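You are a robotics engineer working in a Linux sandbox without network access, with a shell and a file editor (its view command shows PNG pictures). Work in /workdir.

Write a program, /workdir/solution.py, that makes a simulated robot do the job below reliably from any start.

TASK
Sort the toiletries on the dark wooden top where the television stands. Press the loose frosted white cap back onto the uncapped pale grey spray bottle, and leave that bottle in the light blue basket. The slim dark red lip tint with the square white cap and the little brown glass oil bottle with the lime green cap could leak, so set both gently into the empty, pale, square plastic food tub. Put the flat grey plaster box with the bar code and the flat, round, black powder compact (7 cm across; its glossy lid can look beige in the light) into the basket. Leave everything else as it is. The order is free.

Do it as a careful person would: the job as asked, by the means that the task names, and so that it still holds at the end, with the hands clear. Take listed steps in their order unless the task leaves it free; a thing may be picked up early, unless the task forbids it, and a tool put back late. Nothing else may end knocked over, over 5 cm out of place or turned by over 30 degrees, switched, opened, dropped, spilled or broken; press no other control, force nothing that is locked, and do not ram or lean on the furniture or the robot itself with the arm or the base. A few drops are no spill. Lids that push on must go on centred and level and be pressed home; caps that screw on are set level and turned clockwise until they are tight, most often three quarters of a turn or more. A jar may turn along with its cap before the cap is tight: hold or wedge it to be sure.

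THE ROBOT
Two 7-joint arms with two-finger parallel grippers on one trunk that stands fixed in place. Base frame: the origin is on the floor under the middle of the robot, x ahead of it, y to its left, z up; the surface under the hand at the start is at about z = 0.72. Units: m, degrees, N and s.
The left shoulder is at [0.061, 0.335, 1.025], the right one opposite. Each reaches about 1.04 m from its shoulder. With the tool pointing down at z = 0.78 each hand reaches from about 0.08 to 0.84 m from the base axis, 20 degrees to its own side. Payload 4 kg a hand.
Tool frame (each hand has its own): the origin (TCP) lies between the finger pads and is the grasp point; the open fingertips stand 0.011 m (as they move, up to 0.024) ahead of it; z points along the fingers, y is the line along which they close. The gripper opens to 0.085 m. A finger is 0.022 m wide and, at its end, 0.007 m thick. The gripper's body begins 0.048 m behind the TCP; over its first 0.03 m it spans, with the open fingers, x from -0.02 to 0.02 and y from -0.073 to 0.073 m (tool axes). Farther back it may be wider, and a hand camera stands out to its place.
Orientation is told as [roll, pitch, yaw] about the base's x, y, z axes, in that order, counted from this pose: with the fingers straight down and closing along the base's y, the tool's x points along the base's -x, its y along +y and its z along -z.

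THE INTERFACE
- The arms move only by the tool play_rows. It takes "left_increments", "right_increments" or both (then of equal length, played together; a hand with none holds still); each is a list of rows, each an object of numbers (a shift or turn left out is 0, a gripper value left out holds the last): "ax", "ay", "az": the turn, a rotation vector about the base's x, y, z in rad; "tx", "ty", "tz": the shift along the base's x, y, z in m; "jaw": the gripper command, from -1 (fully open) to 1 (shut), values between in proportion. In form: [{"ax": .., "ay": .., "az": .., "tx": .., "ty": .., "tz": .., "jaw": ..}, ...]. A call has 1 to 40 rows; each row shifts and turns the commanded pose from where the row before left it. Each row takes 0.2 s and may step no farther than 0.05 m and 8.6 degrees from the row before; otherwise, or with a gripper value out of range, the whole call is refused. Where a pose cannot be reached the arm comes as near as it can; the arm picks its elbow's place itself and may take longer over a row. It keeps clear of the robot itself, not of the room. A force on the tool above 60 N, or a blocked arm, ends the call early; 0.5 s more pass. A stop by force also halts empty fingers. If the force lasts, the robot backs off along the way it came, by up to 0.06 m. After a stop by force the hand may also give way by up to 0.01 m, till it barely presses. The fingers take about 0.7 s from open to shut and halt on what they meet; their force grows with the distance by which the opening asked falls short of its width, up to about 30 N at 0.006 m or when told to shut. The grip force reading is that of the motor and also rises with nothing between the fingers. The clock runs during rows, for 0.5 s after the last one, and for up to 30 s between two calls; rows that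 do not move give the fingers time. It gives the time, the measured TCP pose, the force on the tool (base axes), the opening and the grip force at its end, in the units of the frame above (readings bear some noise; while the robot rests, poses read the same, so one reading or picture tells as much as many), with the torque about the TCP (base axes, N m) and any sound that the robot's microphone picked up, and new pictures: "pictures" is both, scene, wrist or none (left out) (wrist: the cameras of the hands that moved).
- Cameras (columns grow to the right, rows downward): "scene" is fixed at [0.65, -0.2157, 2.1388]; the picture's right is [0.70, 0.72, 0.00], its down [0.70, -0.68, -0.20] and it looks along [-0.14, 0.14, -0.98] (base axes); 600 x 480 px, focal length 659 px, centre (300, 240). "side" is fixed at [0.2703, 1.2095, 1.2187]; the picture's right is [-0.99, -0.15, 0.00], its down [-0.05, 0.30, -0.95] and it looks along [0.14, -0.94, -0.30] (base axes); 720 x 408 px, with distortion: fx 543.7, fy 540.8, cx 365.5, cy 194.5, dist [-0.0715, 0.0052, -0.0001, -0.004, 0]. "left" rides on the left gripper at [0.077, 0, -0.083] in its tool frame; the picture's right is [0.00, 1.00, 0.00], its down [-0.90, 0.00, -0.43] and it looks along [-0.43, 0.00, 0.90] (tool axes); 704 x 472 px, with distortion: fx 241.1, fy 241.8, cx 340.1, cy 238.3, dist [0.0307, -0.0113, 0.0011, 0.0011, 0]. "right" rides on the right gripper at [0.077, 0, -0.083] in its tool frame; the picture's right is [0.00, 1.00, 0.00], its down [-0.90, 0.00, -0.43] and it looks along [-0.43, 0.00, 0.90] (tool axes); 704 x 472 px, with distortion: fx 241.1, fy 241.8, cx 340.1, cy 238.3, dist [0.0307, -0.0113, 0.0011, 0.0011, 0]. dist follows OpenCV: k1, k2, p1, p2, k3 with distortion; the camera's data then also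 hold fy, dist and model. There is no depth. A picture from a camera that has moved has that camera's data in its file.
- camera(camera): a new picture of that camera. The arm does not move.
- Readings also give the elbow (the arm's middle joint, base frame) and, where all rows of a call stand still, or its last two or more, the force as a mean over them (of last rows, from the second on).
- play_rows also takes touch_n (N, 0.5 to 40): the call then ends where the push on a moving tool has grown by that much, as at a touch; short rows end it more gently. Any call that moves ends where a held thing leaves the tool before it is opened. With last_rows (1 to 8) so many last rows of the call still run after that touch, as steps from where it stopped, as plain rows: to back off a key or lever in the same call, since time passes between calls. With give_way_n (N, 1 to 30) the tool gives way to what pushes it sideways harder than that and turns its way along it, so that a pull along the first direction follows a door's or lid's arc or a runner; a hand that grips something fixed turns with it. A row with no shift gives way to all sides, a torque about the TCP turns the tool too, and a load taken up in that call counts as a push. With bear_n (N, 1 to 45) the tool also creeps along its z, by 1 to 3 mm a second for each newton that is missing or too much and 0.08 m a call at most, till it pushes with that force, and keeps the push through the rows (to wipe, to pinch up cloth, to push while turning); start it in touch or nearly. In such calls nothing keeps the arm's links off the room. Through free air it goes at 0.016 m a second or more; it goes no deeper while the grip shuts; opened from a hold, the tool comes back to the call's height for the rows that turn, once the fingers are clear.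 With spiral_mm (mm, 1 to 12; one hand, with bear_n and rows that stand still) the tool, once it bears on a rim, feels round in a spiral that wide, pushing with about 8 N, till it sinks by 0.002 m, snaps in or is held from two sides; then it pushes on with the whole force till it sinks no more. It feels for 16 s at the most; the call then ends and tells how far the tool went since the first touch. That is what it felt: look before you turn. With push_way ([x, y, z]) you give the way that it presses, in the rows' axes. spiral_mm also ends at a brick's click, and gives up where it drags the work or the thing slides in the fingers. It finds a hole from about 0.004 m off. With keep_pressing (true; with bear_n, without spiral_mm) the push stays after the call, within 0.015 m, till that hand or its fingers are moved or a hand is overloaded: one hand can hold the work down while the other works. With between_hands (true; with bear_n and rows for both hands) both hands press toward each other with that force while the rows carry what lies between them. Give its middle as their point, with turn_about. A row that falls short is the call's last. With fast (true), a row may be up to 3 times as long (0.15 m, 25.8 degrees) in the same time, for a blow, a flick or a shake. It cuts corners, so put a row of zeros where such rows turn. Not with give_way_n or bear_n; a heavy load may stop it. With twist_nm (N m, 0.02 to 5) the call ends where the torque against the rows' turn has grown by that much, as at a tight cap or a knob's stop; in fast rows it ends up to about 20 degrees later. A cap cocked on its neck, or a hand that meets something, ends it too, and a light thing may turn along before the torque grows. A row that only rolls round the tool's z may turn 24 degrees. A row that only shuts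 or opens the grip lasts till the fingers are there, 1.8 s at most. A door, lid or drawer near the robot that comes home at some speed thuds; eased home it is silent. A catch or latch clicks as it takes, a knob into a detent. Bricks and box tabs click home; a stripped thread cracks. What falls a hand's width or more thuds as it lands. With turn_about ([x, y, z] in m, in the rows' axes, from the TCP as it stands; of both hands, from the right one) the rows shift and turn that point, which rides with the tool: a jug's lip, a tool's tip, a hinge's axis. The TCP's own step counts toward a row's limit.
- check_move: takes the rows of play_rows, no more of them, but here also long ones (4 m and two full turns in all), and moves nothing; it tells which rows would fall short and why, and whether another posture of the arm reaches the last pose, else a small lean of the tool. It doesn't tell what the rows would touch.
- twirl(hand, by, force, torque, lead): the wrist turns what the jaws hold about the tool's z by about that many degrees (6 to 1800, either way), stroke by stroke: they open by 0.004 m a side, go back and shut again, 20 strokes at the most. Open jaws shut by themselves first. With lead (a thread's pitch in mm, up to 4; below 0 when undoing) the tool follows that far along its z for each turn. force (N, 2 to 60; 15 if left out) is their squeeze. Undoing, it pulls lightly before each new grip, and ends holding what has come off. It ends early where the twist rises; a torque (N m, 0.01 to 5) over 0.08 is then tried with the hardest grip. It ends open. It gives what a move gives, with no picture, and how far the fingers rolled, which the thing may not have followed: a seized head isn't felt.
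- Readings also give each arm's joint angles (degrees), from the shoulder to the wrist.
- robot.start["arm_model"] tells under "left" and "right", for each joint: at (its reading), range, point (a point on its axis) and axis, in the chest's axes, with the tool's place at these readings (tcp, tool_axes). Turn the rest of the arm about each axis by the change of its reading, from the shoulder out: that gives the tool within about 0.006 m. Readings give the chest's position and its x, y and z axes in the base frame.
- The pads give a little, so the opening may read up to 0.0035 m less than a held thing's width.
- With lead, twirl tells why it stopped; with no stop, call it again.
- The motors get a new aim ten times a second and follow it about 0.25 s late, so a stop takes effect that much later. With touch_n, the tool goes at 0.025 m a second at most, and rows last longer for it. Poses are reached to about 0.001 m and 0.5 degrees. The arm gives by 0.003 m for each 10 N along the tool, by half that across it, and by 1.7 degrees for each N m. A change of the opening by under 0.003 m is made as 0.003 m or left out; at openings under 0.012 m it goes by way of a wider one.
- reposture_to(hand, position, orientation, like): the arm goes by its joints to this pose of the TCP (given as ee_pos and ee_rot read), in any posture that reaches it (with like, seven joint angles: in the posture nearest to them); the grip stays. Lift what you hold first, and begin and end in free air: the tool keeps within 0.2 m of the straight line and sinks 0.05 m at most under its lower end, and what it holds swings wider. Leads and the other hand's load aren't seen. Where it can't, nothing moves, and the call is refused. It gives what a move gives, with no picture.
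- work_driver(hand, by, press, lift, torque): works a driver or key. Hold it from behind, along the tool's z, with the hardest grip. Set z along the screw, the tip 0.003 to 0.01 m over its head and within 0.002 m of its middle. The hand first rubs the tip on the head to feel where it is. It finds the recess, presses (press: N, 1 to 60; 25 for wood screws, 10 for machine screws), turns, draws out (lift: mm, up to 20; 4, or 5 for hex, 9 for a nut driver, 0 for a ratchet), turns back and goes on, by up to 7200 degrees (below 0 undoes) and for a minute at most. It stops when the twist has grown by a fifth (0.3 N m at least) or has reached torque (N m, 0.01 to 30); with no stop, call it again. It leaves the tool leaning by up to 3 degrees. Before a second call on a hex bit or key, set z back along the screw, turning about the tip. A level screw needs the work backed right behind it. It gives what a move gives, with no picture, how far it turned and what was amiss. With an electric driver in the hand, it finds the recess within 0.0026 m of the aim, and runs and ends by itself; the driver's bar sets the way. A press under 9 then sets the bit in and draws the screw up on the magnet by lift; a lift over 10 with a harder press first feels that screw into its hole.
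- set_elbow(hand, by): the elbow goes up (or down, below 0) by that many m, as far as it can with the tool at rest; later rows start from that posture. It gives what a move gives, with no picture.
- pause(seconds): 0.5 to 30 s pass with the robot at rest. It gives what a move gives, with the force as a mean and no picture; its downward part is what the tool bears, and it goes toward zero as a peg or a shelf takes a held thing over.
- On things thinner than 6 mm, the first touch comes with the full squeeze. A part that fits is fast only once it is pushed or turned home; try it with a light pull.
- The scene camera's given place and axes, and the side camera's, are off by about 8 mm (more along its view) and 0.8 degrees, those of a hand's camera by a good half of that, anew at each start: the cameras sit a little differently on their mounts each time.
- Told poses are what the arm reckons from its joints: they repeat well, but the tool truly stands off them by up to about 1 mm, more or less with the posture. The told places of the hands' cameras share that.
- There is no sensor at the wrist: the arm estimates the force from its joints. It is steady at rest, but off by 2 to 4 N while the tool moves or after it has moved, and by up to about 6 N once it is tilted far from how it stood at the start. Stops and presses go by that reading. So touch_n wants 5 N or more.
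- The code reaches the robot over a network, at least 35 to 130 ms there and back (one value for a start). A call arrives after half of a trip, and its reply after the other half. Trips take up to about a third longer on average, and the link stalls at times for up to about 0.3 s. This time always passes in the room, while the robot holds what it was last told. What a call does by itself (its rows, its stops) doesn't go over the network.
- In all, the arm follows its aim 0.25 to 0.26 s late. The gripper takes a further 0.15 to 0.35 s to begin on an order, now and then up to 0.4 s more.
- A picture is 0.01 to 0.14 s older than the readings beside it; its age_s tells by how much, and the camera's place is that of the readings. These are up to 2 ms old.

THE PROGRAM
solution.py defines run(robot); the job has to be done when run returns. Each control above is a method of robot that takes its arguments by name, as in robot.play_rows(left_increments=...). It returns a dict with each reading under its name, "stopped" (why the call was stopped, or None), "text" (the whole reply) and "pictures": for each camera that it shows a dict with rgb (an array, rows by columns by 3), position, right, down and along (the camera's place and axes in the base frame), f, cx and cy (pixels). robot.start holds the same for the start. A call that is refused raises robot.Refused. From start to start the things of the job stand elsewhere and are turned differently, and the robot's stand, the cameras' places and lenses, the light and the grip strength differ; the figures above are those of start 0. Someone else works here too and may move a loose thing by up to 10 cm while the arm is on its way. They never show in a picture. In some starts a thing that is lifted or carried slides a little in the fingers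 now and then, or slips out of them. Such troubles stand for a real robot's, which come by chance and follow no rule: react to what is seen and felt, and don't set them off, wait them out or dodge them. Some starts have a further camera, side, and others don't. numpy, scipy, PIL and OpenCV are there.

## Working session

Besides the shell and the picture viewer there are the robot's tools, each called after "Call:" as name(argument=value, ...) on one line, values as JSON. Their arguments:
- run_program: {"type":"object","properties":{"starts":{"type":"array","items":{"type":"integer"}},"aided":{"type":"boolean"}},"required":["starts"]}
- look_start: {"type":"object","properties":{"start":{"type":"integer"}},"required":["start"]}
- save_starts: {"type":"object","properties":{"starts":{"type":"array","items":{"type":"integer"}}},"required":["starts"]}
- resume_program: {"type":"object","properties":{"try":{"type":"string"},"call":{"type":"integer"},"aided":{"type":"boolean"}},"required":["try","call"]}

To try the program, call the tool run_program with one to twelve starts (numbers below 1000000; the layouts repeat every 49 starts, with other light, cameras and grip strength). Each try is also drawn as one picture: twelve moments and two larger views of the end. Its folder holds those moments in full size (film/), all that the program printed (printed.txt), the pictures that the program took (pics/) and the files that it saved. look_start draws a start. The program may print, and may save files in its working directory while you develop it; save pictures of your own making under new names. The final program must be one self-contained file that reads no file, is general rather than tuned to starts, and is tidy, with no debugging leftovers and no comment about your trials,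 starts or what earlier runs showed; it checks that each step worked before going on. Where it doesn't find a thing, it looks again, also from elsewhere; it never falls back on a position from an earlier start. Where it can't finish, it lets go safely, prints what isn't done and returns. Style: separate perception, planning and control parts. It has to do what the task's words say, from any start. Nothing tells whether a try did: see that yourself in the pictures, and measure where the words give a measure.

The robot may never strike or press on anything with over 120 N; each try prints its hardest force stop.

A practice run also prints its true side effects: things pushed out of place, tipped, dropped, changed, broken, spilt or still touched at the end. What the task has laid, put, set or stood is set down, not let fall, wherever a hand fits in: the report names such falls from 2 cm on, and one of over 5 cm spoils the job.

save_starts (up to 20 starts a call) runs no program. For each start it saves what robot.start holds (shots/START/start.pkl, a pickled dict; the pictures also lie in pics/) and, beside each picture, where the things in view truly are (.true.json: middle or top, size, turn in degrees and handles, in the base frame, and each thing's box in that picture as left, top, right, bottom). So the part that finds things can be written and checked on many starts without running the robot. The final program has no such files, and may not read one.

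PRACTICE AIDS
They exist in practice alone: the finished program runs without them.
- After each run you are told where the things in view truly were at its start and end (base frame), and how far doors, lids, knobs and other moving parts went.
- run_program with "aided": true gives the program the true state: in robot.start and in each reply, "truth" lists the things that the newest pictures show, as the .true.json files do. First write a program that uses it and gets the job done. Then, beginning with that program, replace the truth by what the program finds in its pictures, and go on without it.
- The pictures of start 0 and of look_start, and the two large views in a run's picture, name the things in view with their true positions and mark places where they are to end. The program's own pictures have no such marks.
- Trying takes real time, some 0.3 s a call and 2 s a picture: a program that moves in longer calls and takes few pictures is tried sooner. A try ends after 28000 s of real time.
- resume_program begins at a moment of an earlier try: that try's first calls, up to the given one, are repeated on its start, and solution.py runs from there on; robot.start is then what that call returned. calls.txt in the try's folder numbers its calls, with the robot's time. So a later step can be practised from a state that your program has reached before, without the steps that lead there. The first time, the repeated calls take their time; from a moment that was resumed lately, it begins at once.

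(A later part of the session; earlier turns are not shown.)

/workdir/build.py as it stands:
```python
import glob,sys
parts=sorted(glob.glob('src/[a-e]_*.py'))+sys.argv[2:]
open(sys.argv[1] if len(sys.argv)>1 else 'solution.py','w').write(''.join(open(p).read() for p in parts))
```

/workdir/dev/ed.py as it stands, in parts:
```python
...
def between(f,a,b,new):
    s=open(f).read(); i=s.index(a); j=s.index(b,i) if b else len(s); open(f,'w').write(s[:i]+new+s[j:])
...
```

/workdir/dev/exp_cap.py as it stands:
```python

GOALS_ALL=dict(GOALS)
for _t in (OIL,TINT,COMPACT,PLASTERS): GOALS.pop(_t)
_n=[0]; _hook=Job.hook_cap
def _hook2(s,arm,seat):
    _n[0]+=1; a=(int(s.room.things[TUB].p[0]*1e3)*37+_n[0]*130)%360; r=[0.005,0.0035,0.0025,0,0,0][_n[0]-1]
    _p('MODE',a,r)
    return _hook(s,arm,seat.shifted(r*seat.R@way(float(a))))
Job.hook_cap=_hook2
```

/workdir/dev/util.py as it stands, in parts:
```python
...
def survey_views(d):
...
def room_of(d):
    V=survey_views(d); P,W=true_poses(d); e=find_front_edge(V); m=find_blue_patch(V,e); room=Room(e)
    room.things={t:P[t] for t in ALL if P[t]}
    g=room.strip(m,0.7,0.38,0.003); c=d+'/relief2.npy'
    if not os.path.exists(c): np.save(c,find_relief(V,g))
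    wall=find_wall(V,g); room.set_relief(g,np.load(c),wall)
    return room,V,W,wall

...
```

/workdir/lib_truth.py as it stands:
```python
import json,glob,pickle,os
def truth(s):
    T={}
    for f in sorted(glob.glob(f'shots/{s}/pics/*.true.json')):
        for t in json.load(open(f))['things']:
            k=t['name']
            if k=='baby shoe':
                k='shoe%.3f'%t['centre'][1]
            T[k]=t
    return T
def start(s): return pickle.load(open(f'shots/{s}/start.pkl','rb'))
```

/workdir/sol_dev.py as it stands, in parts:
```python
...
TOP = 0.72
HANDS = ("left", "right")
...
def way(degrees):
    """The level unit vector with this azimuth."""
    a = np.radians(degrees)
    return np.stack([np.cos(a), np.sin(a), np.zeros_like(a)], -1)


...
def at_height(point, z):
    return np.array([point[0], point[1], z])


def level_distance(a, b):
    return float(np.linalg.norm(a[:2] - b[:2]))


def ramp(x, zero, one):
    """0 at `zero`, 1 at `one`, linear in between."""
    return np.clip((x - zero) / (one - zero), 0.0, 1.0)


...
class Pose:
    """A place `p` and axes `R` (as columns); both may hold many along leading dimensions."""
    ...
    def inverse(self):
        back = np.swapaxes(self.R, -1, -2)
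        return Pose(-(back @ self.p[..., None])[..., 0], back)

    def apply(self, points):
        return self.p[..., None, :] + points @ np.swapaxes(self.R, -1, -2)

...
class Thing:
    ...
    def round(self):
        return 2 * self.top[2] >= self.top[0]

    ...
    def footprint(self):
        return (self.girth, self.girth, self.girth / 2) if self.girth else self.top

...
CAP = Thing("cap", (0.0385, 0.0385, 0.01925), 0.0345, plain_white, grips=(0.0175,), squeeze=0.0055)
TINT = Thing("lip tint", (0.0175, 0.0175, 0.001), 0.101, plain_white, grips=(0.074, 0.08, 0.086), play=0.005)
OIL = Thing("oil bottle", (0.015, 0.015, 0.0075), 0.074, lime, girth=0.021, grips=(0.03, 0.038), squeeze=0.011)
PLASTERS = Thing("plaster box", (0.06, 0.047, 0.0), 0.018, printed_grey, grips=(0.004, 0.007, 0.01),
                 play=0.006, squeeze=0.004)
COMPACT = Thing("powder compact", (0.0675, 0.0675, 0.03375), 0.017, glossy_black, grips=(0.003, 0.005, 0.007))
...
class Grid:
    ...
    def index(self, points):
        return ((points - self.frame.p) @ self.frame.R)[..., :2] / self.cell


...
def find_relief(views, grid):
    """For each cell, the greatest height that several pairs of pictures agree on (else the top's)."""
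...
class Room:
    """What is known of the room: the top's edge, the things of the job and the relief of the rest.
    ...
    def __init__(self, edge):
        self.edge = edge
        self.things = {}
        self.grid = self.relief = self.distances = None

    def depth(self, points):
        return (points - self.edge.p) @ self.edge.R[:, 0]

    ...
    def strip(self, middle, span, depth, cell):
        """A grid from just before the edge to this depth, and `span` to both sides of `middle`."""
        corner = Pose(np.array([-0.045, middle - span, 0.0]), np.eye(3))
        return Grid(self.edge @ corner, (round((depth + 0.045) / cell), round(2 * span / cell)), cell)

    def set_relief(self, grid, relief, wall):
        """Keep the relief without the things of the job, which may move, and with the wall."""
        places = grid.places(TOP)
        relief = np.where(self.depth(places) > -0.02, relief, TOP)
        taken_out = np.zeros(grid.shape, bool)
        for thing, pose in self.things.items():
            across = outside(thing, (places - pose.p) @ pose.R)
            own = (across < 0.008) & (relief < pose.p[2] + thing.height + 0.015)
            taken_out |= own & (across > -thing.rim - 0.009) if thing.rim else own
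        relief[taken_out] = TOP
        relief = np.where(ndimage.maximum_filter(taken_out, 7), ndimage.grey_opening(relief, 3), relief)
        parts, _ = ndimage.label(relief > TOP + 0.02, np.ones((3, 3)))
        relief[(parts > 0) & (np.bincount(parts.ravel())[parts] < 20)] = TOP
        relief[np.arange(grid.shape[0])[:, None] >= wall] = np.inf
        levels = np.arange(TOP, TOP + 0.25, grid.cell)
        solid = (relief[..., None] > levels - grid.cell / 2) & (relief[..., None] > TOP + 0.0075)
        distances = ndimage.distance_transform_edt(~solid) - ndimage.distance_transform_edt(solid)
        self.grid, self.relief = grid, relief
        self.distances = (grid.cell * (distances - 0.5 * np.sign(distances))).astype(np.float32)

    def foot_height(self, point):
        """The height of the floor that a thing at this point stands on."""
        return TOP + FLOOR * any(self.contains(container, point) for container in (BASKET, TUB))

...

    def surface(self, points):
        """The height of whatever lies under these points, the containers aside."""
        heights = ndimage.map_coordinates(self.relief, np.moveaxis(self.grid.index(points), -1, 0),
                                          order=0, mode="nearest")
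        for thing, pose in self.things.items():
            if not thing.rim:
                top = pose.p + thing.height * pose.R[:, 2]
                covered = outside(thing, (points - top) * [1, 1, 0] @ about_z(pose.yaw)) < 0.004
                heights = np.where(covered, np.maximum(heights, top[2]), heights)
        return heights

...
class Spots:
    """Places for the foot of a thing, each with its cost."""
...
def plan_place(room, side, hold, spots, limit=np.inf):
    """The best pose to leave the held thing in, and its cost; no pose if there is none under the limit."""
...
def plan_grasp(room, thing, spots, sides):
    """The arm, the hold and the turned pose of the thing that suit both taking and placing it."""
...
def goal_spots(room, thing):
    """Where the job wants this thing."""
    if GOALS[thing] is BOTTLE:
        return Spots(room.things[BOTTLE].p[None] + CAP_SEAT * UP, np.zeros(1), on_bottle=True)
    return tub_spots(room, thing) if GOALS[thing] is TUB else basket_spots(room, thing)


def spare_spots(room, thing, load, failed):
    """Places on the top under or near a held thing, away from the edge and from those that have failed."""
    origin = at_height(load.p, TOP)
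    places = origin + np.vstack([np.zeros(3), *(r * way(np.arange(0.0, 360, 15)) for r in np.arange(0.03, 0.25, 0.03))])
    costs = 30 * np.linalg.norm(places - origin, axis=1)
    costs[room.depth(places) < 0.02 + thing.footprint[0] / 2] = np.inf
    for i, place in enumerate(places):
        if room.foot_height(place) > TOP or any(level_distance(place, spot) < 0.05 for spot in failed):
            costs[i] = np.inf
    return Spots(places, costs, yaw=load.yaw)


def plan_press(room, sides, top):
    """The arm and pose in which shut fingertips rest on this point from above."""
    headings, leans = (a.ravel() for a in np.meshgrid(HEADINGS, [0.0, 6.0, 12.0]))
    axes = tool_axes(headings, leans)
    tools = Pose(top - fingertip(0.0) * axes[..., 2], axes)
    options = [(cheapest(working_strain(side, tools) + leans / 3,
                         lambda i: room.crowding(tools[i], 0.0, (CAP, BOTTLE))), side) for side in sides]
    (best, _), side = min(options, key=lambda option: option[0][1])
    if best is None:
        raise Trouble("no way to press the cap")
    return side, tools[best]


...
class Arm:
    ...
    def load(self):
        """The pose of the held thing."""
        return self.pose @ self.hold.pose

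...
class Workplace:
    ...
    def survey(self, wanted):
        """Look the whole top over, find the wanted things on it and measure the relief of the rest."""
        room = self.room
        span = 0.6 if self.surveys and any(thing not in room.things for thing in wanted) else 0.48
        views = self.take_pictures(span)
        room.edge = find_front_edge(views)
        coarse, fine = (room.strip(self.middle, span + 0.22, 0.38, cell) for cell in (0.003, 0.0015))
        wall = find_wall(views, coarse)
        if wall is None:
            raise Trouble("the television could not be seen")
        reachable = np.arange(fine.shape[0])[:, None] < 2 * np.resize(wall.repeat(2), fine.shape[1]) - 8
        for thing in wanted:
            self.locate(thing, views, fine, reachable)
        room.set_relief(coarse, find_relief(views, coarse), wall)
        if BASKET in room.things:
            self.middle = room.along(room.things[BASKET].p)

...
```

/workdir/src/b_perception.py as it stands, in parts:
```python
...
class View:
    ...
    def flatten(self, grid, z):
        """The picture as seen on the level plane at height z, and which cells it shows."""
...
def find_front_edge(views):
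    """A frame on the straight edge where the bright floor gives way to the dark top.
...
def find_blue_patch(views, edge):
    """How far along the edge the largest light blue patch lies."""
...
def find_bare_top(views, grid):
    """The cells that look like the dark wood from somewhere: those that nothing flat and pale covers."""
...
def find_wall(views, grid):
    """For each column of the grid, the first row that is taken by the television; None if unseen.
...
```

View /workdir/pics/m.png

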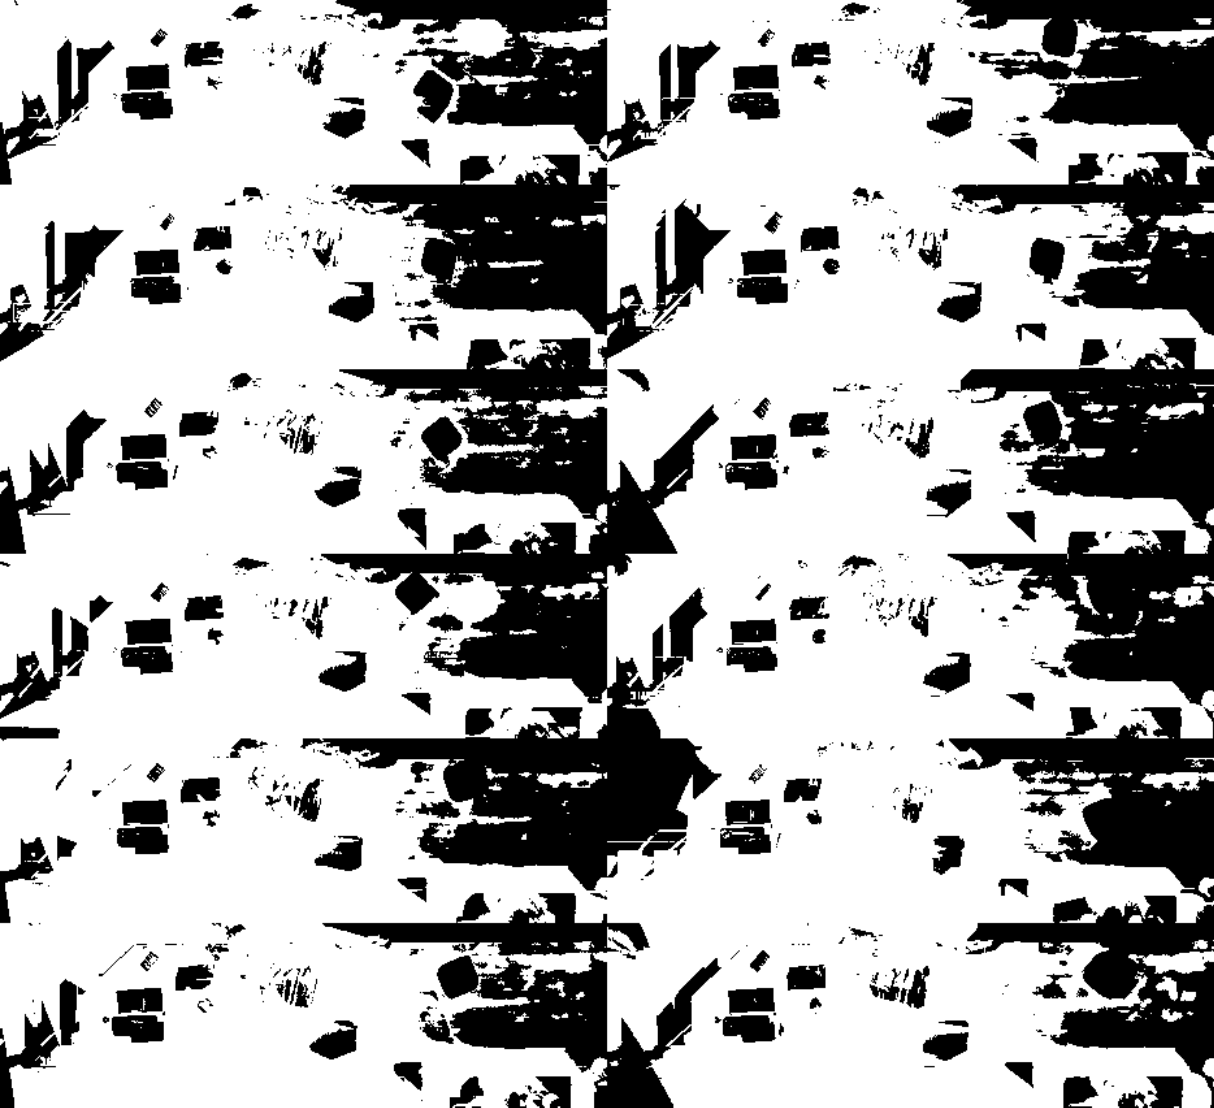

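```bash
cd /workdir; cat > tmp.py <<'E'
from dev.util import *
import cv2
ims=[]
def bare(views,grid):
    pale,seen=np.zeros(grid.shape),np.zeros(grid.shape)
    front = slice(round(0.06 / grid.cell), round(0.21 / grid.cell))
    for view in views:
        image,shown=view.flatten(grid,TOP)
        if shown[front].any():
            wood=np.percentile(image.max(2)[front][shown[front]],30)
            pale+=shown&(image.max(2)>wood+0.4); seen+=shown
    return pale/np.maximum(seen,1)
for d in sorted(glob.glob('runs/024*'))[:8]+sorted(glob.glob('runs/026*'))[:4]:
    V=survey_views(d); e=find_front_edge(V); m=find_blue_patch(V,e); room=Room(e)
    g=room.strip(m,0.7,0.38,0.003); b=bare(V,g)
    im=np.dstack([b*255]*3).astype(np.uint8); im[b>0.6]=(0,0,255)
    ims.append(im)
im=np.hstack([np.vstack(ims[:6]),np.vstack(ims[6:])])
cv2.imwrite('pics/m.png',cv2.resize(im,None,fx=1.3,fy=1.3))
E
python tmp.py 2>&1 | tail -3
```

```text
(no output)
```

View /workdir/pics/m.png

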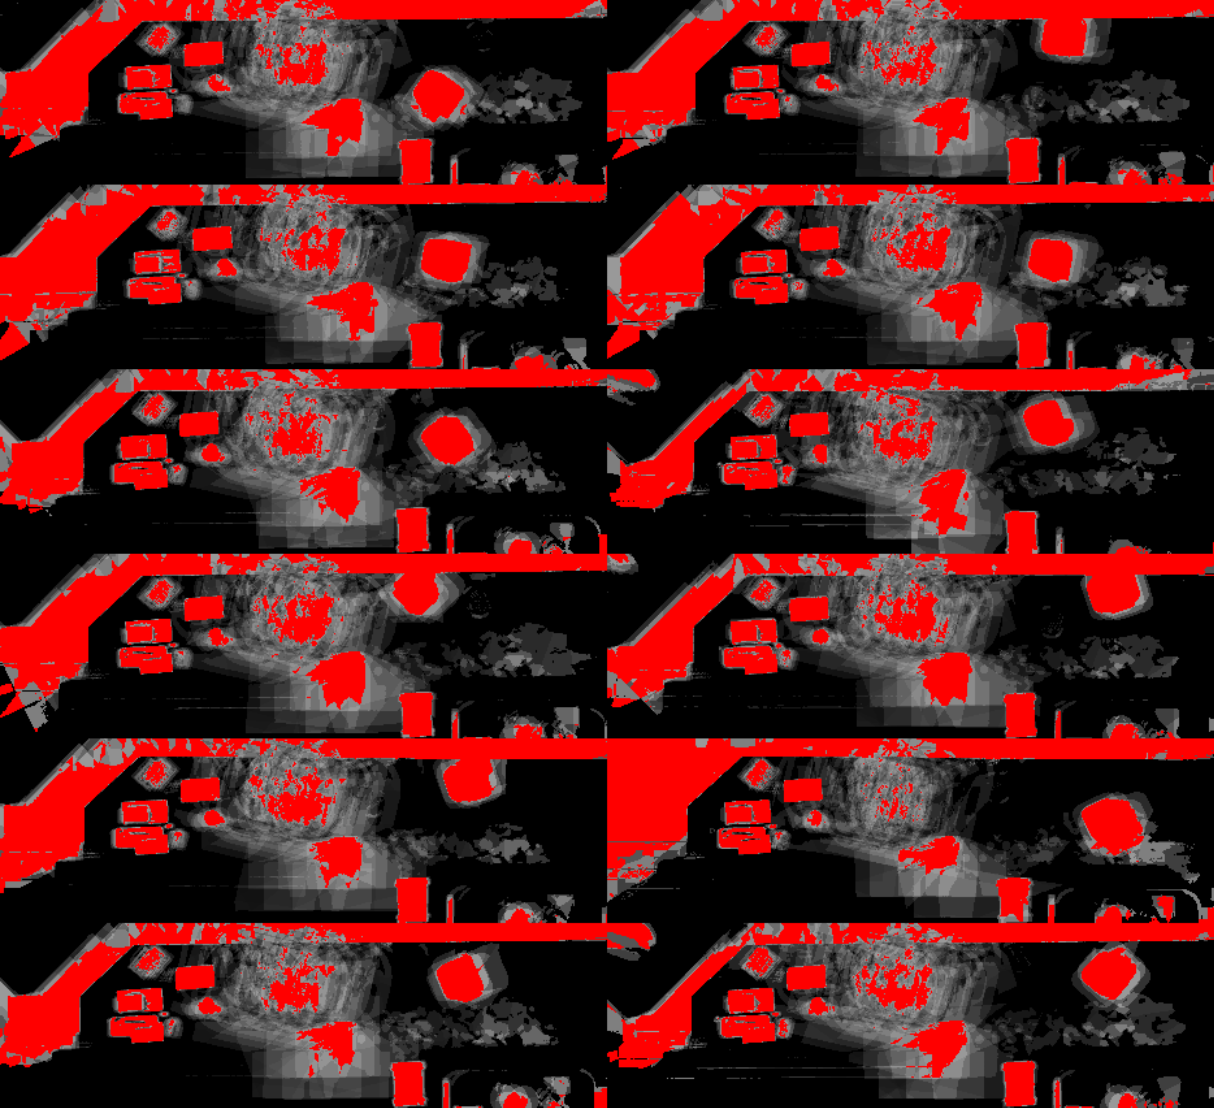

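```bash
cd /workdir; cat > /tmp/e1.py <<'E'
from dev.ed import *
between(B,'def find_bare_top(views, grid):','def find_wall(views, grid):','''def count_shades(views, grid, z, least=0.0, most=np.inf):
    """For each cell at height z: how many views show it so bright, in parts of the wood's brightness,
    and how many show it at all."""
    fitting, seen = np.zeros(grid.shape), np.zeros(grid.shape)
    front = slice(round(0.06 / grid.cell), round(0.21 / grid.cell))
    for view in views:
        on_top, shown = view.flatten(grid, TOP)
        if shown[front].any():
            wood = np.exp(np.percentile(on_top.max(2)[front][shown[front]], 30)) - 20
            image, shown = view.flatten(grid, z)
            brightness = np.exp(image.max(2)) - 20
            fitting += shown & (brightness >= least * wood) & (brightness < most * wood)
            seen += shown
    return fitting, seen


def find_bare_wood(views, grid):
    """The cells that are neither beyond the top nor covered by something flat and pale."""
    pale, seen = count_shades(views, grid, TOP, least=1.6)
    return pale < 0.6 * seen


''')
E
cat dev/ed.py; python /tmp/e1.py; grep -n "def find_wall" -B8 -A22 src/b_perception.py
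```

```text
def sub(f,a,b,n=1):
    s=open(f).read(); assert s.count(a)>=1,(f,a); open(f,'w').write(s.replace(a,b) if n==0 else s.replace(a,b,n))
def between(f,a,b,new):
    s=open(f).read(); i=s.index(a); j=s.index(b,i) if b else len(s); open(f,'w').write(s[:i]+new+s[j:])
A,B,C,D,J=['src/'+n+'.py' for n in ('a_common','b_perception','c_planning','d_control','e_job')]
493-
494-
495-def find_bare_wood(views, grid):
496-    """The cells that are neither beyond the top nor covered by something flat and pale."""
497-    pale, seen = count_shades(views, grid, TOP, least=1.6)
498-    return pale < 0.6 * seen
499-
500-
501:def find_wall(views, grid):
502-    """For each column of the grid, the first row that is taken by the television; None if unseen.
503-
504-    The television is the space above the top that looks black from everywhere. Beside it, the
505-    hands may go a little deeper.
506-    """
507-    black, seen = np.zeros(grid.shape), np.zeros(grid.shape)
508-    front = slice(round(0.06 / grid.cell), round(0.21 / grid.cell))
509-    for view in views:
510-        on_top, shown = view.flatten(grid, TOP)
511-        if shown[front].any():
512-            wood = np.exp(np.percentile(on_top.max(2)[front][shown[front]], 30)) - 20
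513-            image, shown = view.flatten(grid, TOP + 0.08)
514-            black += shown & (np.exp(image.max(2)) - 20 < 0.6 * wood)
515-            seen += shown
516-    depth = round(0.045 / grid.cell)
517-    is_black = (black > 0.8 * seen).astype(np.uint8)
518-    thick = cv2.morphologyEx(is_black, cv2.MORPH_OPEN, np.ones((depth | 1, 5)), borderValue=0)
519-    parts, count = ndimage.label(thick)
520-    if not count:
521-        return None
522-    screen = parts == np.bincount(parts[parts > 0]).argmax()
523-    face = int(np.median(screen.argmax(0)[screen.any(0)]))
```

```bash
cd /workdir; cat > /tmp/e1.py <<'E'
from dev.ed import *
sub(B,'z, least=0.0, most','z, least=-np.inf, most')
sub(B,'(brightness >= least * wood)','(brightness > least * wood)')
between(B,'''    black, seen = np.zeros(grid.shape), np.zeros(grid.shape)
''','    depth = round(0.045','''    black, seen = count_shades(views, grid, TOP + 0.08, most=0.6)
''')
sub(C,'self.grid = self.relief = self.distances = None','self.grid = self.relief = self.distances = self.bare = None')
sub(C,'def set_relief(self, grid, relief, wall):\n        """Keep the relief without the things of the job, which may move, and with the wall."""',
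 'def set_relief(self, grid, relief, wall, bare):\n        """Keep the relief without the things of the job, which may move, and with the wall."""')
sub(C,'''        self.grid, self.relief = grid, relief
''','''        self.grid, self.relief = grid, relief
        self.bare = grid.cell * ndimage.distance_transform_edt(ndimage.median_filter(bare | taken_out, 5))
''')
sub(C,'''    def surface(self, points):
        """The height of whatever lies under these points, the containers aside."""
        heights = ndimage.map_coordinates(self.relief, np.moveaxis(self.grid.index(points), -1, 0),
                                          order=0, mode="nearest")
''','''    def at(self, cells, points):
        return ndimage.map_coordinates(cells, np.moveaxis(self.grid.index(points), -1, 0), order=0, mode="nearest")

    def bare_radius(self, points):
        """How far round these points the top is plain wood."""
        return self.at(self.bare, points)

    def surface(self, points):
        """The height of whatever lies under these points, the containers aside."""
        heights = self.at(self.relief, points)
''')
between(C,'def spare_spots(','def plan_press(','''def spare_spots(room, thing, load, failed):
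    """Places on the plain wood under or near a held thing, away from those that have failed."""
    origin, radius = at_height(load.p, TOP), thing.footprint[0] / 2
    places = origin + np.vstack([np.zeros(3), *(r * way(np.arange(0.0, 360, 12)) for r in np.arange(0.02, 0.25, 0.02))])
    costs = 30 * np.linalg.norm(places - origin, axis=1) + 20 * ramp(room.bare_radius(places) - radius, 0.012, -0.008)
    costs[room.depth(places) < 0.02 + radius] = np.inf
    for i, place in enumerate(places):
        if room.foot_height(place) > TOP or any(level_distance(place, spot) < 0.05 for spot in failed):
            costs[i] = np.inf
    return Spots(places, costs, yaw=load.yaw)


''')
sub(J,'room.set_relief(coarse, find_relief(views, coarse), wall)','room.set_relief(coarse, find_relief(views, coarse), wall, find_bare_wood(views, coarse))')
sub('dev/util.py','room.set_relief(g,np.load(c),wall)','room.set_relief(g,np.load(c),wall,find_bare_wood(V,g))')
E
python /tmp/e1.py; python build.py sol_dev.py; cat > tmp.py <<'E'
from dev.util import *
for d in sorted(glob.glob('runs/024*'))[:8]+sorted(glob.glob('runs/028*')):
    room,V,W,wall=room_of(d); out=[]
    for thing,wp in ((CAP,(0.48,-0.199,0.87)),(PLASTERS,(0.44,-0.3,0.87)),(OIL,(0.52,0.12,0.8)),(TINT,(0.44,0.0,0.85)),(COMPACT,(0.44,-0.05,0.87))):
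        try: side,hold,pose,goal=plan_grasp(room,thing,goal_spots(room,thing),HANDS)
        except Trouble: out.append(None); continue
        t=time.time(); p,c=plan_place(room,side,hold,spare_spots(room,thing,Pose(W.apply(np.array([wp]))[0],goal.R),[]))
        out.append(p and (np.round(W.inverse().apply(p.p[None])[0,:2],2).tolist(),round(float(room.bare_radius(p.p[None])[0]-thing.footprint[0]/2)*1000),round(c,1),round(time.time()-t,1)))
    print(d[-8:],np.median(wall),out)
E
python tmp.py 2>&1 | tail -15
```

```text
start100 96.0 [([0.51, -0.31], 11, np.float64(5.5), 0.0), ([0.45, -0.46], 6, np.float64(15.7), 0.1), ([0.51, 0.14], 42, np.float64(1.3), 0.0), ([0.46, 0.06], 75, np.float64(2.5), 0.0), ([0.46, 0.07], 47, np.float64(4.1), 0.0)]
start101 96.0 [([0.53, -0.29], 26, np.float64(3.7), 0.0), ([0.45, -0.46], 6, np.float64(14.7), 0.1), ([0.5, 0.13], 35, np.float64(1.3), 0.0), ([0.48, 0.04], 25, np.float64(2.4), 0.0), ([0.46, 0.07], 37, np.float64(4.5), 0.0)]
start102 97.0 [([0.52, -0.33], 14, np.float64(5.7), 0.1), ([0.45, -0.44], 6, np.float64(21.6), 0.2), ([0.48, 0.14], 52, np.float64(1.4), 0.0), ([0.45, 0.04], 69, np.float64(2.1), 0.0), ([0.43, 0.07], 23, np.float64(5.1), 0.0)]
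start103 99.0 [([0.52, -0.27], 17, np.float64(3.3), 0.0), ([0.45, -0.44], 6, np.float64(13.3), 0.1), ([0.52, 0.16], 41, np.float64(1.7), 0.0), ([0.45, 0.04], 52, np.float64(1.6), 0.0), ([0.48, 0.06], 46, np.float64(5.1), 0.0)]
start104 116.0 [([0.52, -0.27], 20, np.float64(3.3), 0.0), ([0.45, -0.44], 6, np.float64(13.5), 0.1), ([0.52, 0.12], 77, np.float64(0.5), 0.0), ([0.45, 0.04], 57, np.float64(2.4), 0.0), ([0.47, 0.11], 56, np.float64(5.2), 0.0)]
start105 97.0 [([0.53, -0.31], 23, np.float64(5.5), 0.1), ([0.45, -0.44], 6, np.float64(14.4), 0.1), ([0.52, 0.12], 71, np.float64(0.8), 0.0), ([0.45, 0.04], 63, np.float64(2.1), 0.0), ([0.43, 0.07], 23, np.float64(5.1), 0.0)]
start106 96.0 [([0.53, -0.29], 11, np.float64(5.3), 0.0), ([0.45, -0.44], 4, np.float64(15.2), 0.1), ([0.48, 0.13], 88, np.float64(1.4), 0.0), ([0.46, 0.06], 22, np.float64(1.8), 0.0), ([0.47, 0.13], 56, np.float64(6.5), 0.0)]
_start52 116.0 [([0.51, -0.31], 12, np.float64(3.7), 0.0), ([0.45, -0.46], 6, np.float64(14.6), 0.1), ([0.5, 0.13], 35, np.float64(1.2), 0.0), ([0.5, 0.06], 56, np.float64(2.7), 0.0), ([0.46, 0.07], 47, np.float64(4.5), 0.0)]
8_start0 117.0 [([0.52, -0.27], 21, np.float64(3.1), 0.0), ([0.43, -0.44], 17, np.float64(9.8), 0.1), ([0.52, 0.12], 77, np.float64(0.1), 0.0), ([0.45, 0.04], 54, np.float64(1.2), 0.0), ([0.49, 0.1], 62, np.float64(5.5), 0.0)]
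start100 96.0 [([0.52, -0.33], 14, np.float64(5.9), 0.0), ([0.45, -0.46], 6, np.float64(14.1), 0.1), ([0.51, 0.14], 42, np.float64(1.3), 0.0), ([0.46, 0.06], 75, np.float64(2.5), 0.0), ([0.46, 0.07], 47, np.float64(4.1), 0.0)]
start102 97.0 [([0.53, -0.31], 35, np.float64(5.5), 0.1), ([0.45, -0.44], 6, np.float64(14.7), 0.1), ([0.48, 0.14], 52, np.float64(1.4), 0.0), ([0.47, 0.05], 77, np.float64(2.4), 0.0), ([0.43, 0.07], 23, np.float64(5.1), 0.0)]
start104 116.0 [([0.52, -0.27], 20, np.float64(3.3), 0.0), ([0.45, -0.44], 6, np.float64(12.8), 0.1), ([0.52, 0.12], 76, np.float64(0.5), 0.0), ([0.45, 0.04], 57, np.float64(2.4), 0.0), ([0.47, 0.11], 53, np.float64(5.2), 0.0)]
start110 95.0 [([0.52, -0.27], 24, np.float64(3.1), 0.0), ([0.46, -0.5], -4, np.float64(24.0), 0.3), ([0.48, 0.16], 94, np.float64(2.6), 0.1), ([0.47, 0.03], 82, np.float64(2.2), 0.0), ([0.46, 0.13], 47, np.float64(6.5), 0.1)]
start133 117.0 [([0.52, -0.27], 27, np.float64(3.3), 0.0), ([0.43, -0.44], 15, np.float64(5.9), 0.0), ([0.52, 0.12], 81, np.float64(1.2), 0.0), ([0.43, 0.04], 42, np.float64(1.2), 0.0), ([0.48, 0.06], 55, np.float64(6.0), 0.0)]
```

```bash
cd /workdir; cat dev/debug.py dev/exp_cap.py > /tmp/dbg.py; python build.py solution.py /tmp/dbg.py
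```

```text
(no output)
```

Call:
run_program(starts=[133,100,104], aided=true)

```text
start 133: the program ran to its end; ended at 259 s after 243 calls; force stops 0; side effects: none; picture: runs/029_start133/film.png
truly, at the start (base frame, m): face mist bottle middle [0.68, -0.199, 0.779], turned 30.0 degrees; lip tint middle [0.633, -0.029, 0.757], turned -65.0 degrees; food box middle [0.639, 0.426, 0.745], turned -127.0 degrees; hair oil bottle middle [0.76, 0.12, 0.755], turned -90.0 degrees; powder compact middle [0.777, 0.239, 0.725], turned -12.0 degrees; plastic basket middle [0.66, -0.117, 0.774], turned -103.0 degrees; plaster box middle [0.622, -0.412, 0.729], turned -40.0 degrees; face mist bottle button middle [0.68, -0.199, 0.848], slid to -0.0 (shut 0.0, open 0.005); day cream tube middle [0.606, -0.153, 0.78], turned 161.0 degrees; face wash tube middle [0.612, -0.12, 0.782], turned 140.0 degrees; body scrub tube middle [0.638, -0.18, 0.782], turned -171.0 degrees; lip tint cap middle [0.633, -0.029, 0.803], turned -65.0 degrees; baby shoe middle [0.682, -0.12, 0.774]; baby shoe middle [0.691, -0.062, 0.774]; face mask box middle [0.681, -0.129, 0.74], turned -103.0 degrees
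truly, at the end (base frame, m): face mist bottle middle [0.681, -0.199, 0.779], turned 30.0 degrees; lip tint middle [0.633, -0.029, 0.757], turned -65.0 degrees; food box middle [0.639, 0.426, 0.745], turned -127.0 degrees; hair oil bottle middle [0.76, 0.12, 0.755], turned -90.0 degrees; powder compact middle [0.777, 0.239, 0.725], turned -12.0 degrees; plastic basket middle [0.66, -0.117, 0.774], turned -103.0 degrees; plaster box middle [0.622, -0.412, 0.729], turned -40.0 degrees; face mist bottle button middle [0.681, -0.199, 0.848], slid to -0.0 (shut 0.0, open 0.005); face mist bottle cap middle [0.681, -0.199, 0.843], turned -80.0 degrees; day cream tube middle [0.606, -0.153, 0.78], turned 161.0 degrees; body scrub tube middle [0.638, -0.18, 0.782], turned -171.0 degrees; face wash tube middle [0.612, -0.12, 0.782], turned 140.0 degrees; day cream tube cap middle [0.606, -0.153, 0.732], turned 161.0 degrees; body scrub tube cap middle [0.638, -0.18, 0.732], turned -171.0 degrees; lip tint cap middle [0.633, -0.029, 0.803], turned -65.0 degrees; paper slip middle [0.656, -0.316, 0.72], its own corners [[0.628, -0.274, 0.72], [0.634, -0.362, 0.72], [0.684, -0.358, 0.72], [0.678, -0.27, 0.72]], 100% lying open
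truly, parts that move: face mist bottle button slides from 0 (shut) to 5 (open) mm: -0 at the start, -0 to -0 on the way, -0 at the end; pill box lid turns from 0 (shut) to 105 (open) degrees: -0 at the start, -0 to -0 on the way, -0 at the end; television power button slides from 0 (shut) to 2 (open) mm: -0 at the start, -0 to -0 on the way, -0 at the end; powder compact lid turns from 0 (shut) to 110 (open) degrees: -0 at the start, -0 to -0 on the way, -0 at the end; floss box lid turns from 0 (shut) to 105 (open) degrees: -0 at the start, -0 to -0 on the way, -0 at the end; earbud case lid turns from 0 (shut) to 105 (open) degrees: -0 at the start, -0 to -0 on the way, -0 at the end
The bottle is capped and all four things are in their containers.
t=259 hooks FT ["119.0 !! Trouble the cap does not go over the bottle's collar"]

start 100: the program ran to its end; ended at 597 s after 613 calls; force stops 0; side effects: none; picture: runs/029_start100/film.png
truly, at the start (base frame, m): face mist bottle middle [0.553, -0.056, 0.779], turned -15.0 degrees; lip tint middle [0.639, 0.098, 0.757], turned -110.0 degrees; food box middle [0.889, 0.192, 0.745], turned -172.0 degrees; hair oil bottle middle [0.834, 0.113, 0.755], turned -135.0 degrees; powder compact middle [0.878, 0.358, 0.725], turned -109.0 degrees; plastic basket middle [0.596, 0.016, 0.774], turned -148.0 degrees; plaster box middle [0.361, -0.165, 0.729], turned -85.0 degrees; face mist bottle button middle [0.553, -0.056, 0.848], slid to -0.0 (shut 0.0, open 0.005); television middle [0.645, -0.241, 0.925], turned -135.0 degrees; body scrub tube middle [0.536, -0.012, 0.782], turned 144.0 degrees; day cream tube middle [0.533, 0.029, 0.78], turned 116.0 degrees; face mist bottle cap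 middle [0.516, -0.148, 0.738], turned -135.0 degrees; face wash tube middle [0.56, 0.048, 0.782], turned 95.0 degrees; pill box lid middle [0.407, -0.16, 0.732], turned to -0.0 degrees (shut 0.0, open 105.0); baby shoe middle [0.61, -0.001, 0.774]; paper slip middle [0.453, -0.122, 0.72], its own corners [[0.463, -0.072, 0.72], [0.405, -0.138, 0.72], [0.443, -0.171, 0.72], [0.5, -0.105, 0.72]], 100% lying open
truly, at the end (base frame, m): face mist bottle middle [0.554, -0.057, 0.779], turned -14.0 degrees; lip tint middle [0.639, 0.098, 0.757], turned -110.0 degrees; food box middle [0.889, 0.192, 0.745], turned -172.0 degrees; hair oil bottle middle [0.834, 0.113, 0.755], turned -135.0 degrees; powder compact middle [0.878, 0.358, 0.725], turned -109.0 degrees; plastic basket middle [0.596, 0.016, 0.774], turned -148.0 degrees; plaster box middle [0.361, -0.165, 0.729], turned -85.0 degrees; face mist bottle button middle [0.554, -0.057, 0.848], slid to -0.0 (shut 0.0, open 0.005); face mist bottle cap middle [0.554, -0.057, 0.843], turned 121.0 degrees; pill box lid middle [0.407, -0.16, 0.732], turned to -0.0 degrees (shut 0.0, open 105.0); pill box middle [0.407, -0.161, 0.724], turned -157.0 degrees; paper slip middle [0.453, -0.122, 0.72], its own corners [[0.463, -0.072, 0.72], [0.405, -0.138, 0.72], [0.443, -0.171, 0.72], [0.5, -0.105, 0.72]], 100% lying open; body scrub tube middle [0.536, -0.012, 0.782], turned 144.0 degrees; day cream tube middle [0.533, 0.029, 0.78], turned 116.0 degrees; television middle [0.645, -0.241, 0.925], turned -135.0 degrees; battery pack middle [0.401, -0.248, 0.728], turned -131.0 degrees
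truly, parts that move: face mist bottle button slides from 0 (shut) to 5 (open) mm: -0 at the start, -0 to -0 on the way, -0 at the end; pill box lid turns from 0 (shut) to 105 (open) degrees: -0 at the start, -0 to -0 on the way, -0 at the end; earbud case lid turns from 0 (shut) to 105 (open) degrees: -0 at the start, -0 to -0 on the way, -0 at the end; television power button slides from 0 (shut) to 2 (open) mm: -0 at the start, -0 to -0 on the way, -0 at the end; powder compact lid turns from 0 (shut) to 110 (open) degrees: -0 at the start, -0 to -0 on the way, -0 at the end; floss box lid turns from 0 (shut) to 105 (open) degrees: -0 at the start, -0 to -0 on the way, -0 at the end
The bottle is capped and all four things are in their containers.
t=597 hooks FFFFT ["108.2 !! Trouble the cap does not go over the bottle's collar", "212.8 !! Trouble the cap does not go over the bottle's collar", "320.9 !! Trouble the cap does not go over the bottle's collar", "448.1 !! Trouble the cap does not go over the bottle's collar"]

start 104: the program ran to its end; ended at 363 s after 355 calls; force stops 0; side effects: none; picture: runs/029_start104/film.png
truly, at the start (base frame, m): face mist bottle middle [0.553, -0.056, 0.779], turned -15.0 degrees; lip tint middle [0.639, 0.098, 0.757], turned -110.0 degrees; food box middle [0.861, 0.323, 0.745], turned -116.0 degrees; hair oil bottle middle [0.834, 0.113, 0.755], turned -135.0 degrees; powder compact middle [0.743, 0.137, 0.725], turned 78.0 degrees; plastic basket middle [0.596, 0.016, 0.774], turned -148.0 degrees; plaster box middle [0.361, -0.165, 0.729], turned -85.0 degrees; television middle [0.645, -0.241, 0.925], turned -135.0 degrees; face mist bottle button middle [0.553, -0.056, 0.848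], slid to -0.0 (shut 0.0, open 0.005); lip tint cap middle [0.639, 0.098, 0.803], turned -110.0 degrees; face wash tube middle [0.56, 0.048, 0.782], turned 95.0 degrees; day cream tube middle [0.533, 0.029, 0.78], turned 116.0 degrees; pill box lid middle [0.407, -0.16, 0.732], turned to -0.0 degrees (shut 0.0, open 105.0); face mist bottle cap middle [0.516, -0.148, 0.738], turned -135.0 degrees; body scrub tube middle [0.536, -0.012, 0.782], turned 144.0 degrees; floss box lid middle [0.496, -0.235, 0.733], turned to -0.0 degrees (shut 0.0, open 105.0)
truly, at the end (base frame, m): face mist bottle middle [0.553, -0.056, 0.779], turned -15.0 degrees; lip tint middle [0.639, 0.098, 0.757], turned -110.0 degrees; food box middle [0.861, 0.323, 0.745], turned -116.0 degrees; hair oil bottle middle [0.834, 0.113, 0.755], turned -135.0 degrees; powder compact middle [0.743, 0.137, 0.725], turned 78.0 degrees; plastic basket middle [0.596, 0.016, 0.774], turned -148.0 degrees; plaster box middle [0.361, -0.165, 0.729], turned -85.0 degrees; face mist bottle button middle [0.553, -0.056, 0.848], slid to -0.0 (shut 0.0, open 0.005); face mist bottle cap middle [0.553, -0.056, 0.843], turned -36.0 degrees; pill box lid middle [0.407, -0.16, 0.732], turned to -0.0 degrees (shut 0.0, open 105.0); pill box middle [0.407, -0.16, 0.724], turned -157.0 degrees; paper slip middle [0.453, -0.122, 0.72], its own corners [[0.463, -0.072, 0.72], [0.405, -0.138, 0.72], [0.443, -0.171, 0.72], [0.5, -0.105, 0.72]], 100% lying open; body scrub tube middle [0.536, -0.012, 0.782], turned 144.0 degrees; day cream tube middle [0.533, 0.029, 0.78], turned 116.0 degrees; television middle [0.645, -0.241, 0.925], turned -135.0 degrees; battery pack middle [0.401, -0.248, 0.728], turned -131.0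 degrees
truly, parts that move: face mist bottle button slides from 0 (shut) to 5 (open) mm: -0 at the start, -0 to -0 on the way, -0 at the end; pill box lid turns from 0 (shut) to 105 (open) degrees: -0 at the start, -0 to -0 on the way, -0 at the end; floss box lid turns from 0 (shut) to 105 (open) degrees: -0 at the start, -0 to -0 on the way, -0 at the end; powder compact lid turns from 0 (shut) to 110 (open) degrees: -0 at the start, -0 to -0 on the way, -0 at the end; television power button slides from 0 (shut) to 2 (open) mm: -0 at the start, -0 to -0 on the way, -0 at the end; earbud case lid turns from 0 (shut) to 105 (open) degrees: -0 at the start, -0 to -0 on the way, -0 at the end
The bottle is capped and all four things are in their containers.
t=362 hooks FFT ["105.8 !! Trouble the cap does not go over the bottle's collar", "219.6 !! Trouble the cap does not go over the bottle's collar"]
```

```bash
cd /workdir; grep -n -E "MODE|HOOK|hooked|in hand|confirm.*spray|grip|press" runs/029_start100/log.txt | cut -c1-190; python build.py solution.py dev/debug.py
```

```text
14: 82.0   grip l [0.5146, -0.1494, 0.7604] h-119 l0 q[16, 65, 66] F[-0.3, 0.8, 3.5] o0.0372/10
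16: 89.0   in hand#22 err [-1.1, -0.7, -0.5] tilt 0 seen 0.52 [-0.0, 0.0, -0.2]
17: 89.0 confirm#22 spray bottle True 0.99 1.00 err [-1.5, -2.0, -0.0] tilt None
18: 89.0 MODE 226 0.005
21:105.5   hooked stopped in row 14 (left hand): the force on the tool changed by as much as was asked; the commanded pose now lies on the row's line, as far along as the tool got l [0.5497,
23:107.0 HOOK False
31:161.8 confirm#38 spray bottle True 0.73 1.00 err [0.1, -0.0, -0.0] tilt None
48:186.8   grip l [0.5119, -0.1684, 0.7596] h-110 l8 q[17, 60, 57] F[0.4, 1.0, 2.6] o0.0372/11
50:193.7   in hand#43 err [-0.6, -1.7, -1.1] tilt 1 seen 0.74 [-0.0, -0.0, 0.4]
51:193.7 confirm#43 spray bottle True 0.99 1.00 err [-0.4, -1.9, -0.0] tilt None
52:193.7 MODE 356 0.0035
55:210.0   hooked stopped in row 12 (left hand): the force on the tool changed by as much as was asked; the commanded pose now lies on the row's line, as far along as the tool got l [0.5514,
57:211.4 HOOK False
65:268.6 confirm#60 spray bottle True 0.74 1.00 err [-0.9, -0.1, -0.0] tilt None
82:295.1   grip l [0.5037, -0.1478, 0.7602] h-120 l0 q[33, 67, 57] F[-0.7, 2.6, 1.1] o0.0372/10
84:304.5   in hand#65 err [-0.4, -0.2, -0.6] tilt 0 seen 0.66 [-0.0, -0.0, 0.6]
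85:304.5 confirm#65 spray bottle True 0.96 1.00 err [-0.9, -1.7, -0.0] tilt None
86:304.5 MODE 126 0.0025
89:318.1   hooked stopped in row 12 (left hand): the force on the tool changed by as much as was asked; the commanded pose now lies on the row's line, as far along as the tool got l [0.5504,
91:319.5 HOOK False
99:378.4 confirm#81 spray bottle True 0.77 1.00 err [-0.4, 0.6, -0.0] tilt None
116:406.4   grip l [0.5302, -0.1331, 0.7605] h-130 l-10 q[33, 71, 67] F[-1.4, -0.7, 1.1] o0.0372/10
118:424.8   in hand#86 err [-1.1, -1.3, -0.7] tilt 1 seen 0.71 [-0.0, 0.0, -0.4]
119:424.8 confirm#86 spray bottle True 0.85 1.00 err [-0.3, 0.5, -0.0] tilt None
120:424.8 MODE 256 0
123:445.4   hooked None l [0.555, -0.0567, 0.8752] h60 l-10 q[-17, 70, -86] F[-1.3, 1.7, 5.8] o0.0384/13
125:446.9 HOOK False
133:511.9 confirm#103 spray bottle True 0.75 1.00 err [-0.3, 0.5, -0.0] tilt None
150:539.6   grip l [0.6758, 0.1532, 0.7605] h69 l-10 q[-12, 62, -75] F[-0.7, -0.3, 3.9] o0.0372/11
152:548.1   in hand#108 err [-0.8, -0.3, -1.2] tilt 0 seen 0.63 [-0.0, -0.0, 0.4]
153:548.1 confirm#108 spray bottle True 0.79 1.00 err [-0.0, 0.4, -0.0] tilt None
154:548.1 MODE 26 0
157:568.4   hooked None l [0.554, -0.0564, 0.8709] h59 l-10 q[-10, 69, -90] F[-1.2, -1.2, 1.1] o0.0388/13
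159:570.1 HOOK True
162:593.6   press True r [0.5535, -0.0564, 0.8847] h0 l0 q[-17, 65, -17] F[-0.2, -1.2, 13.2] o0.0000/13
```

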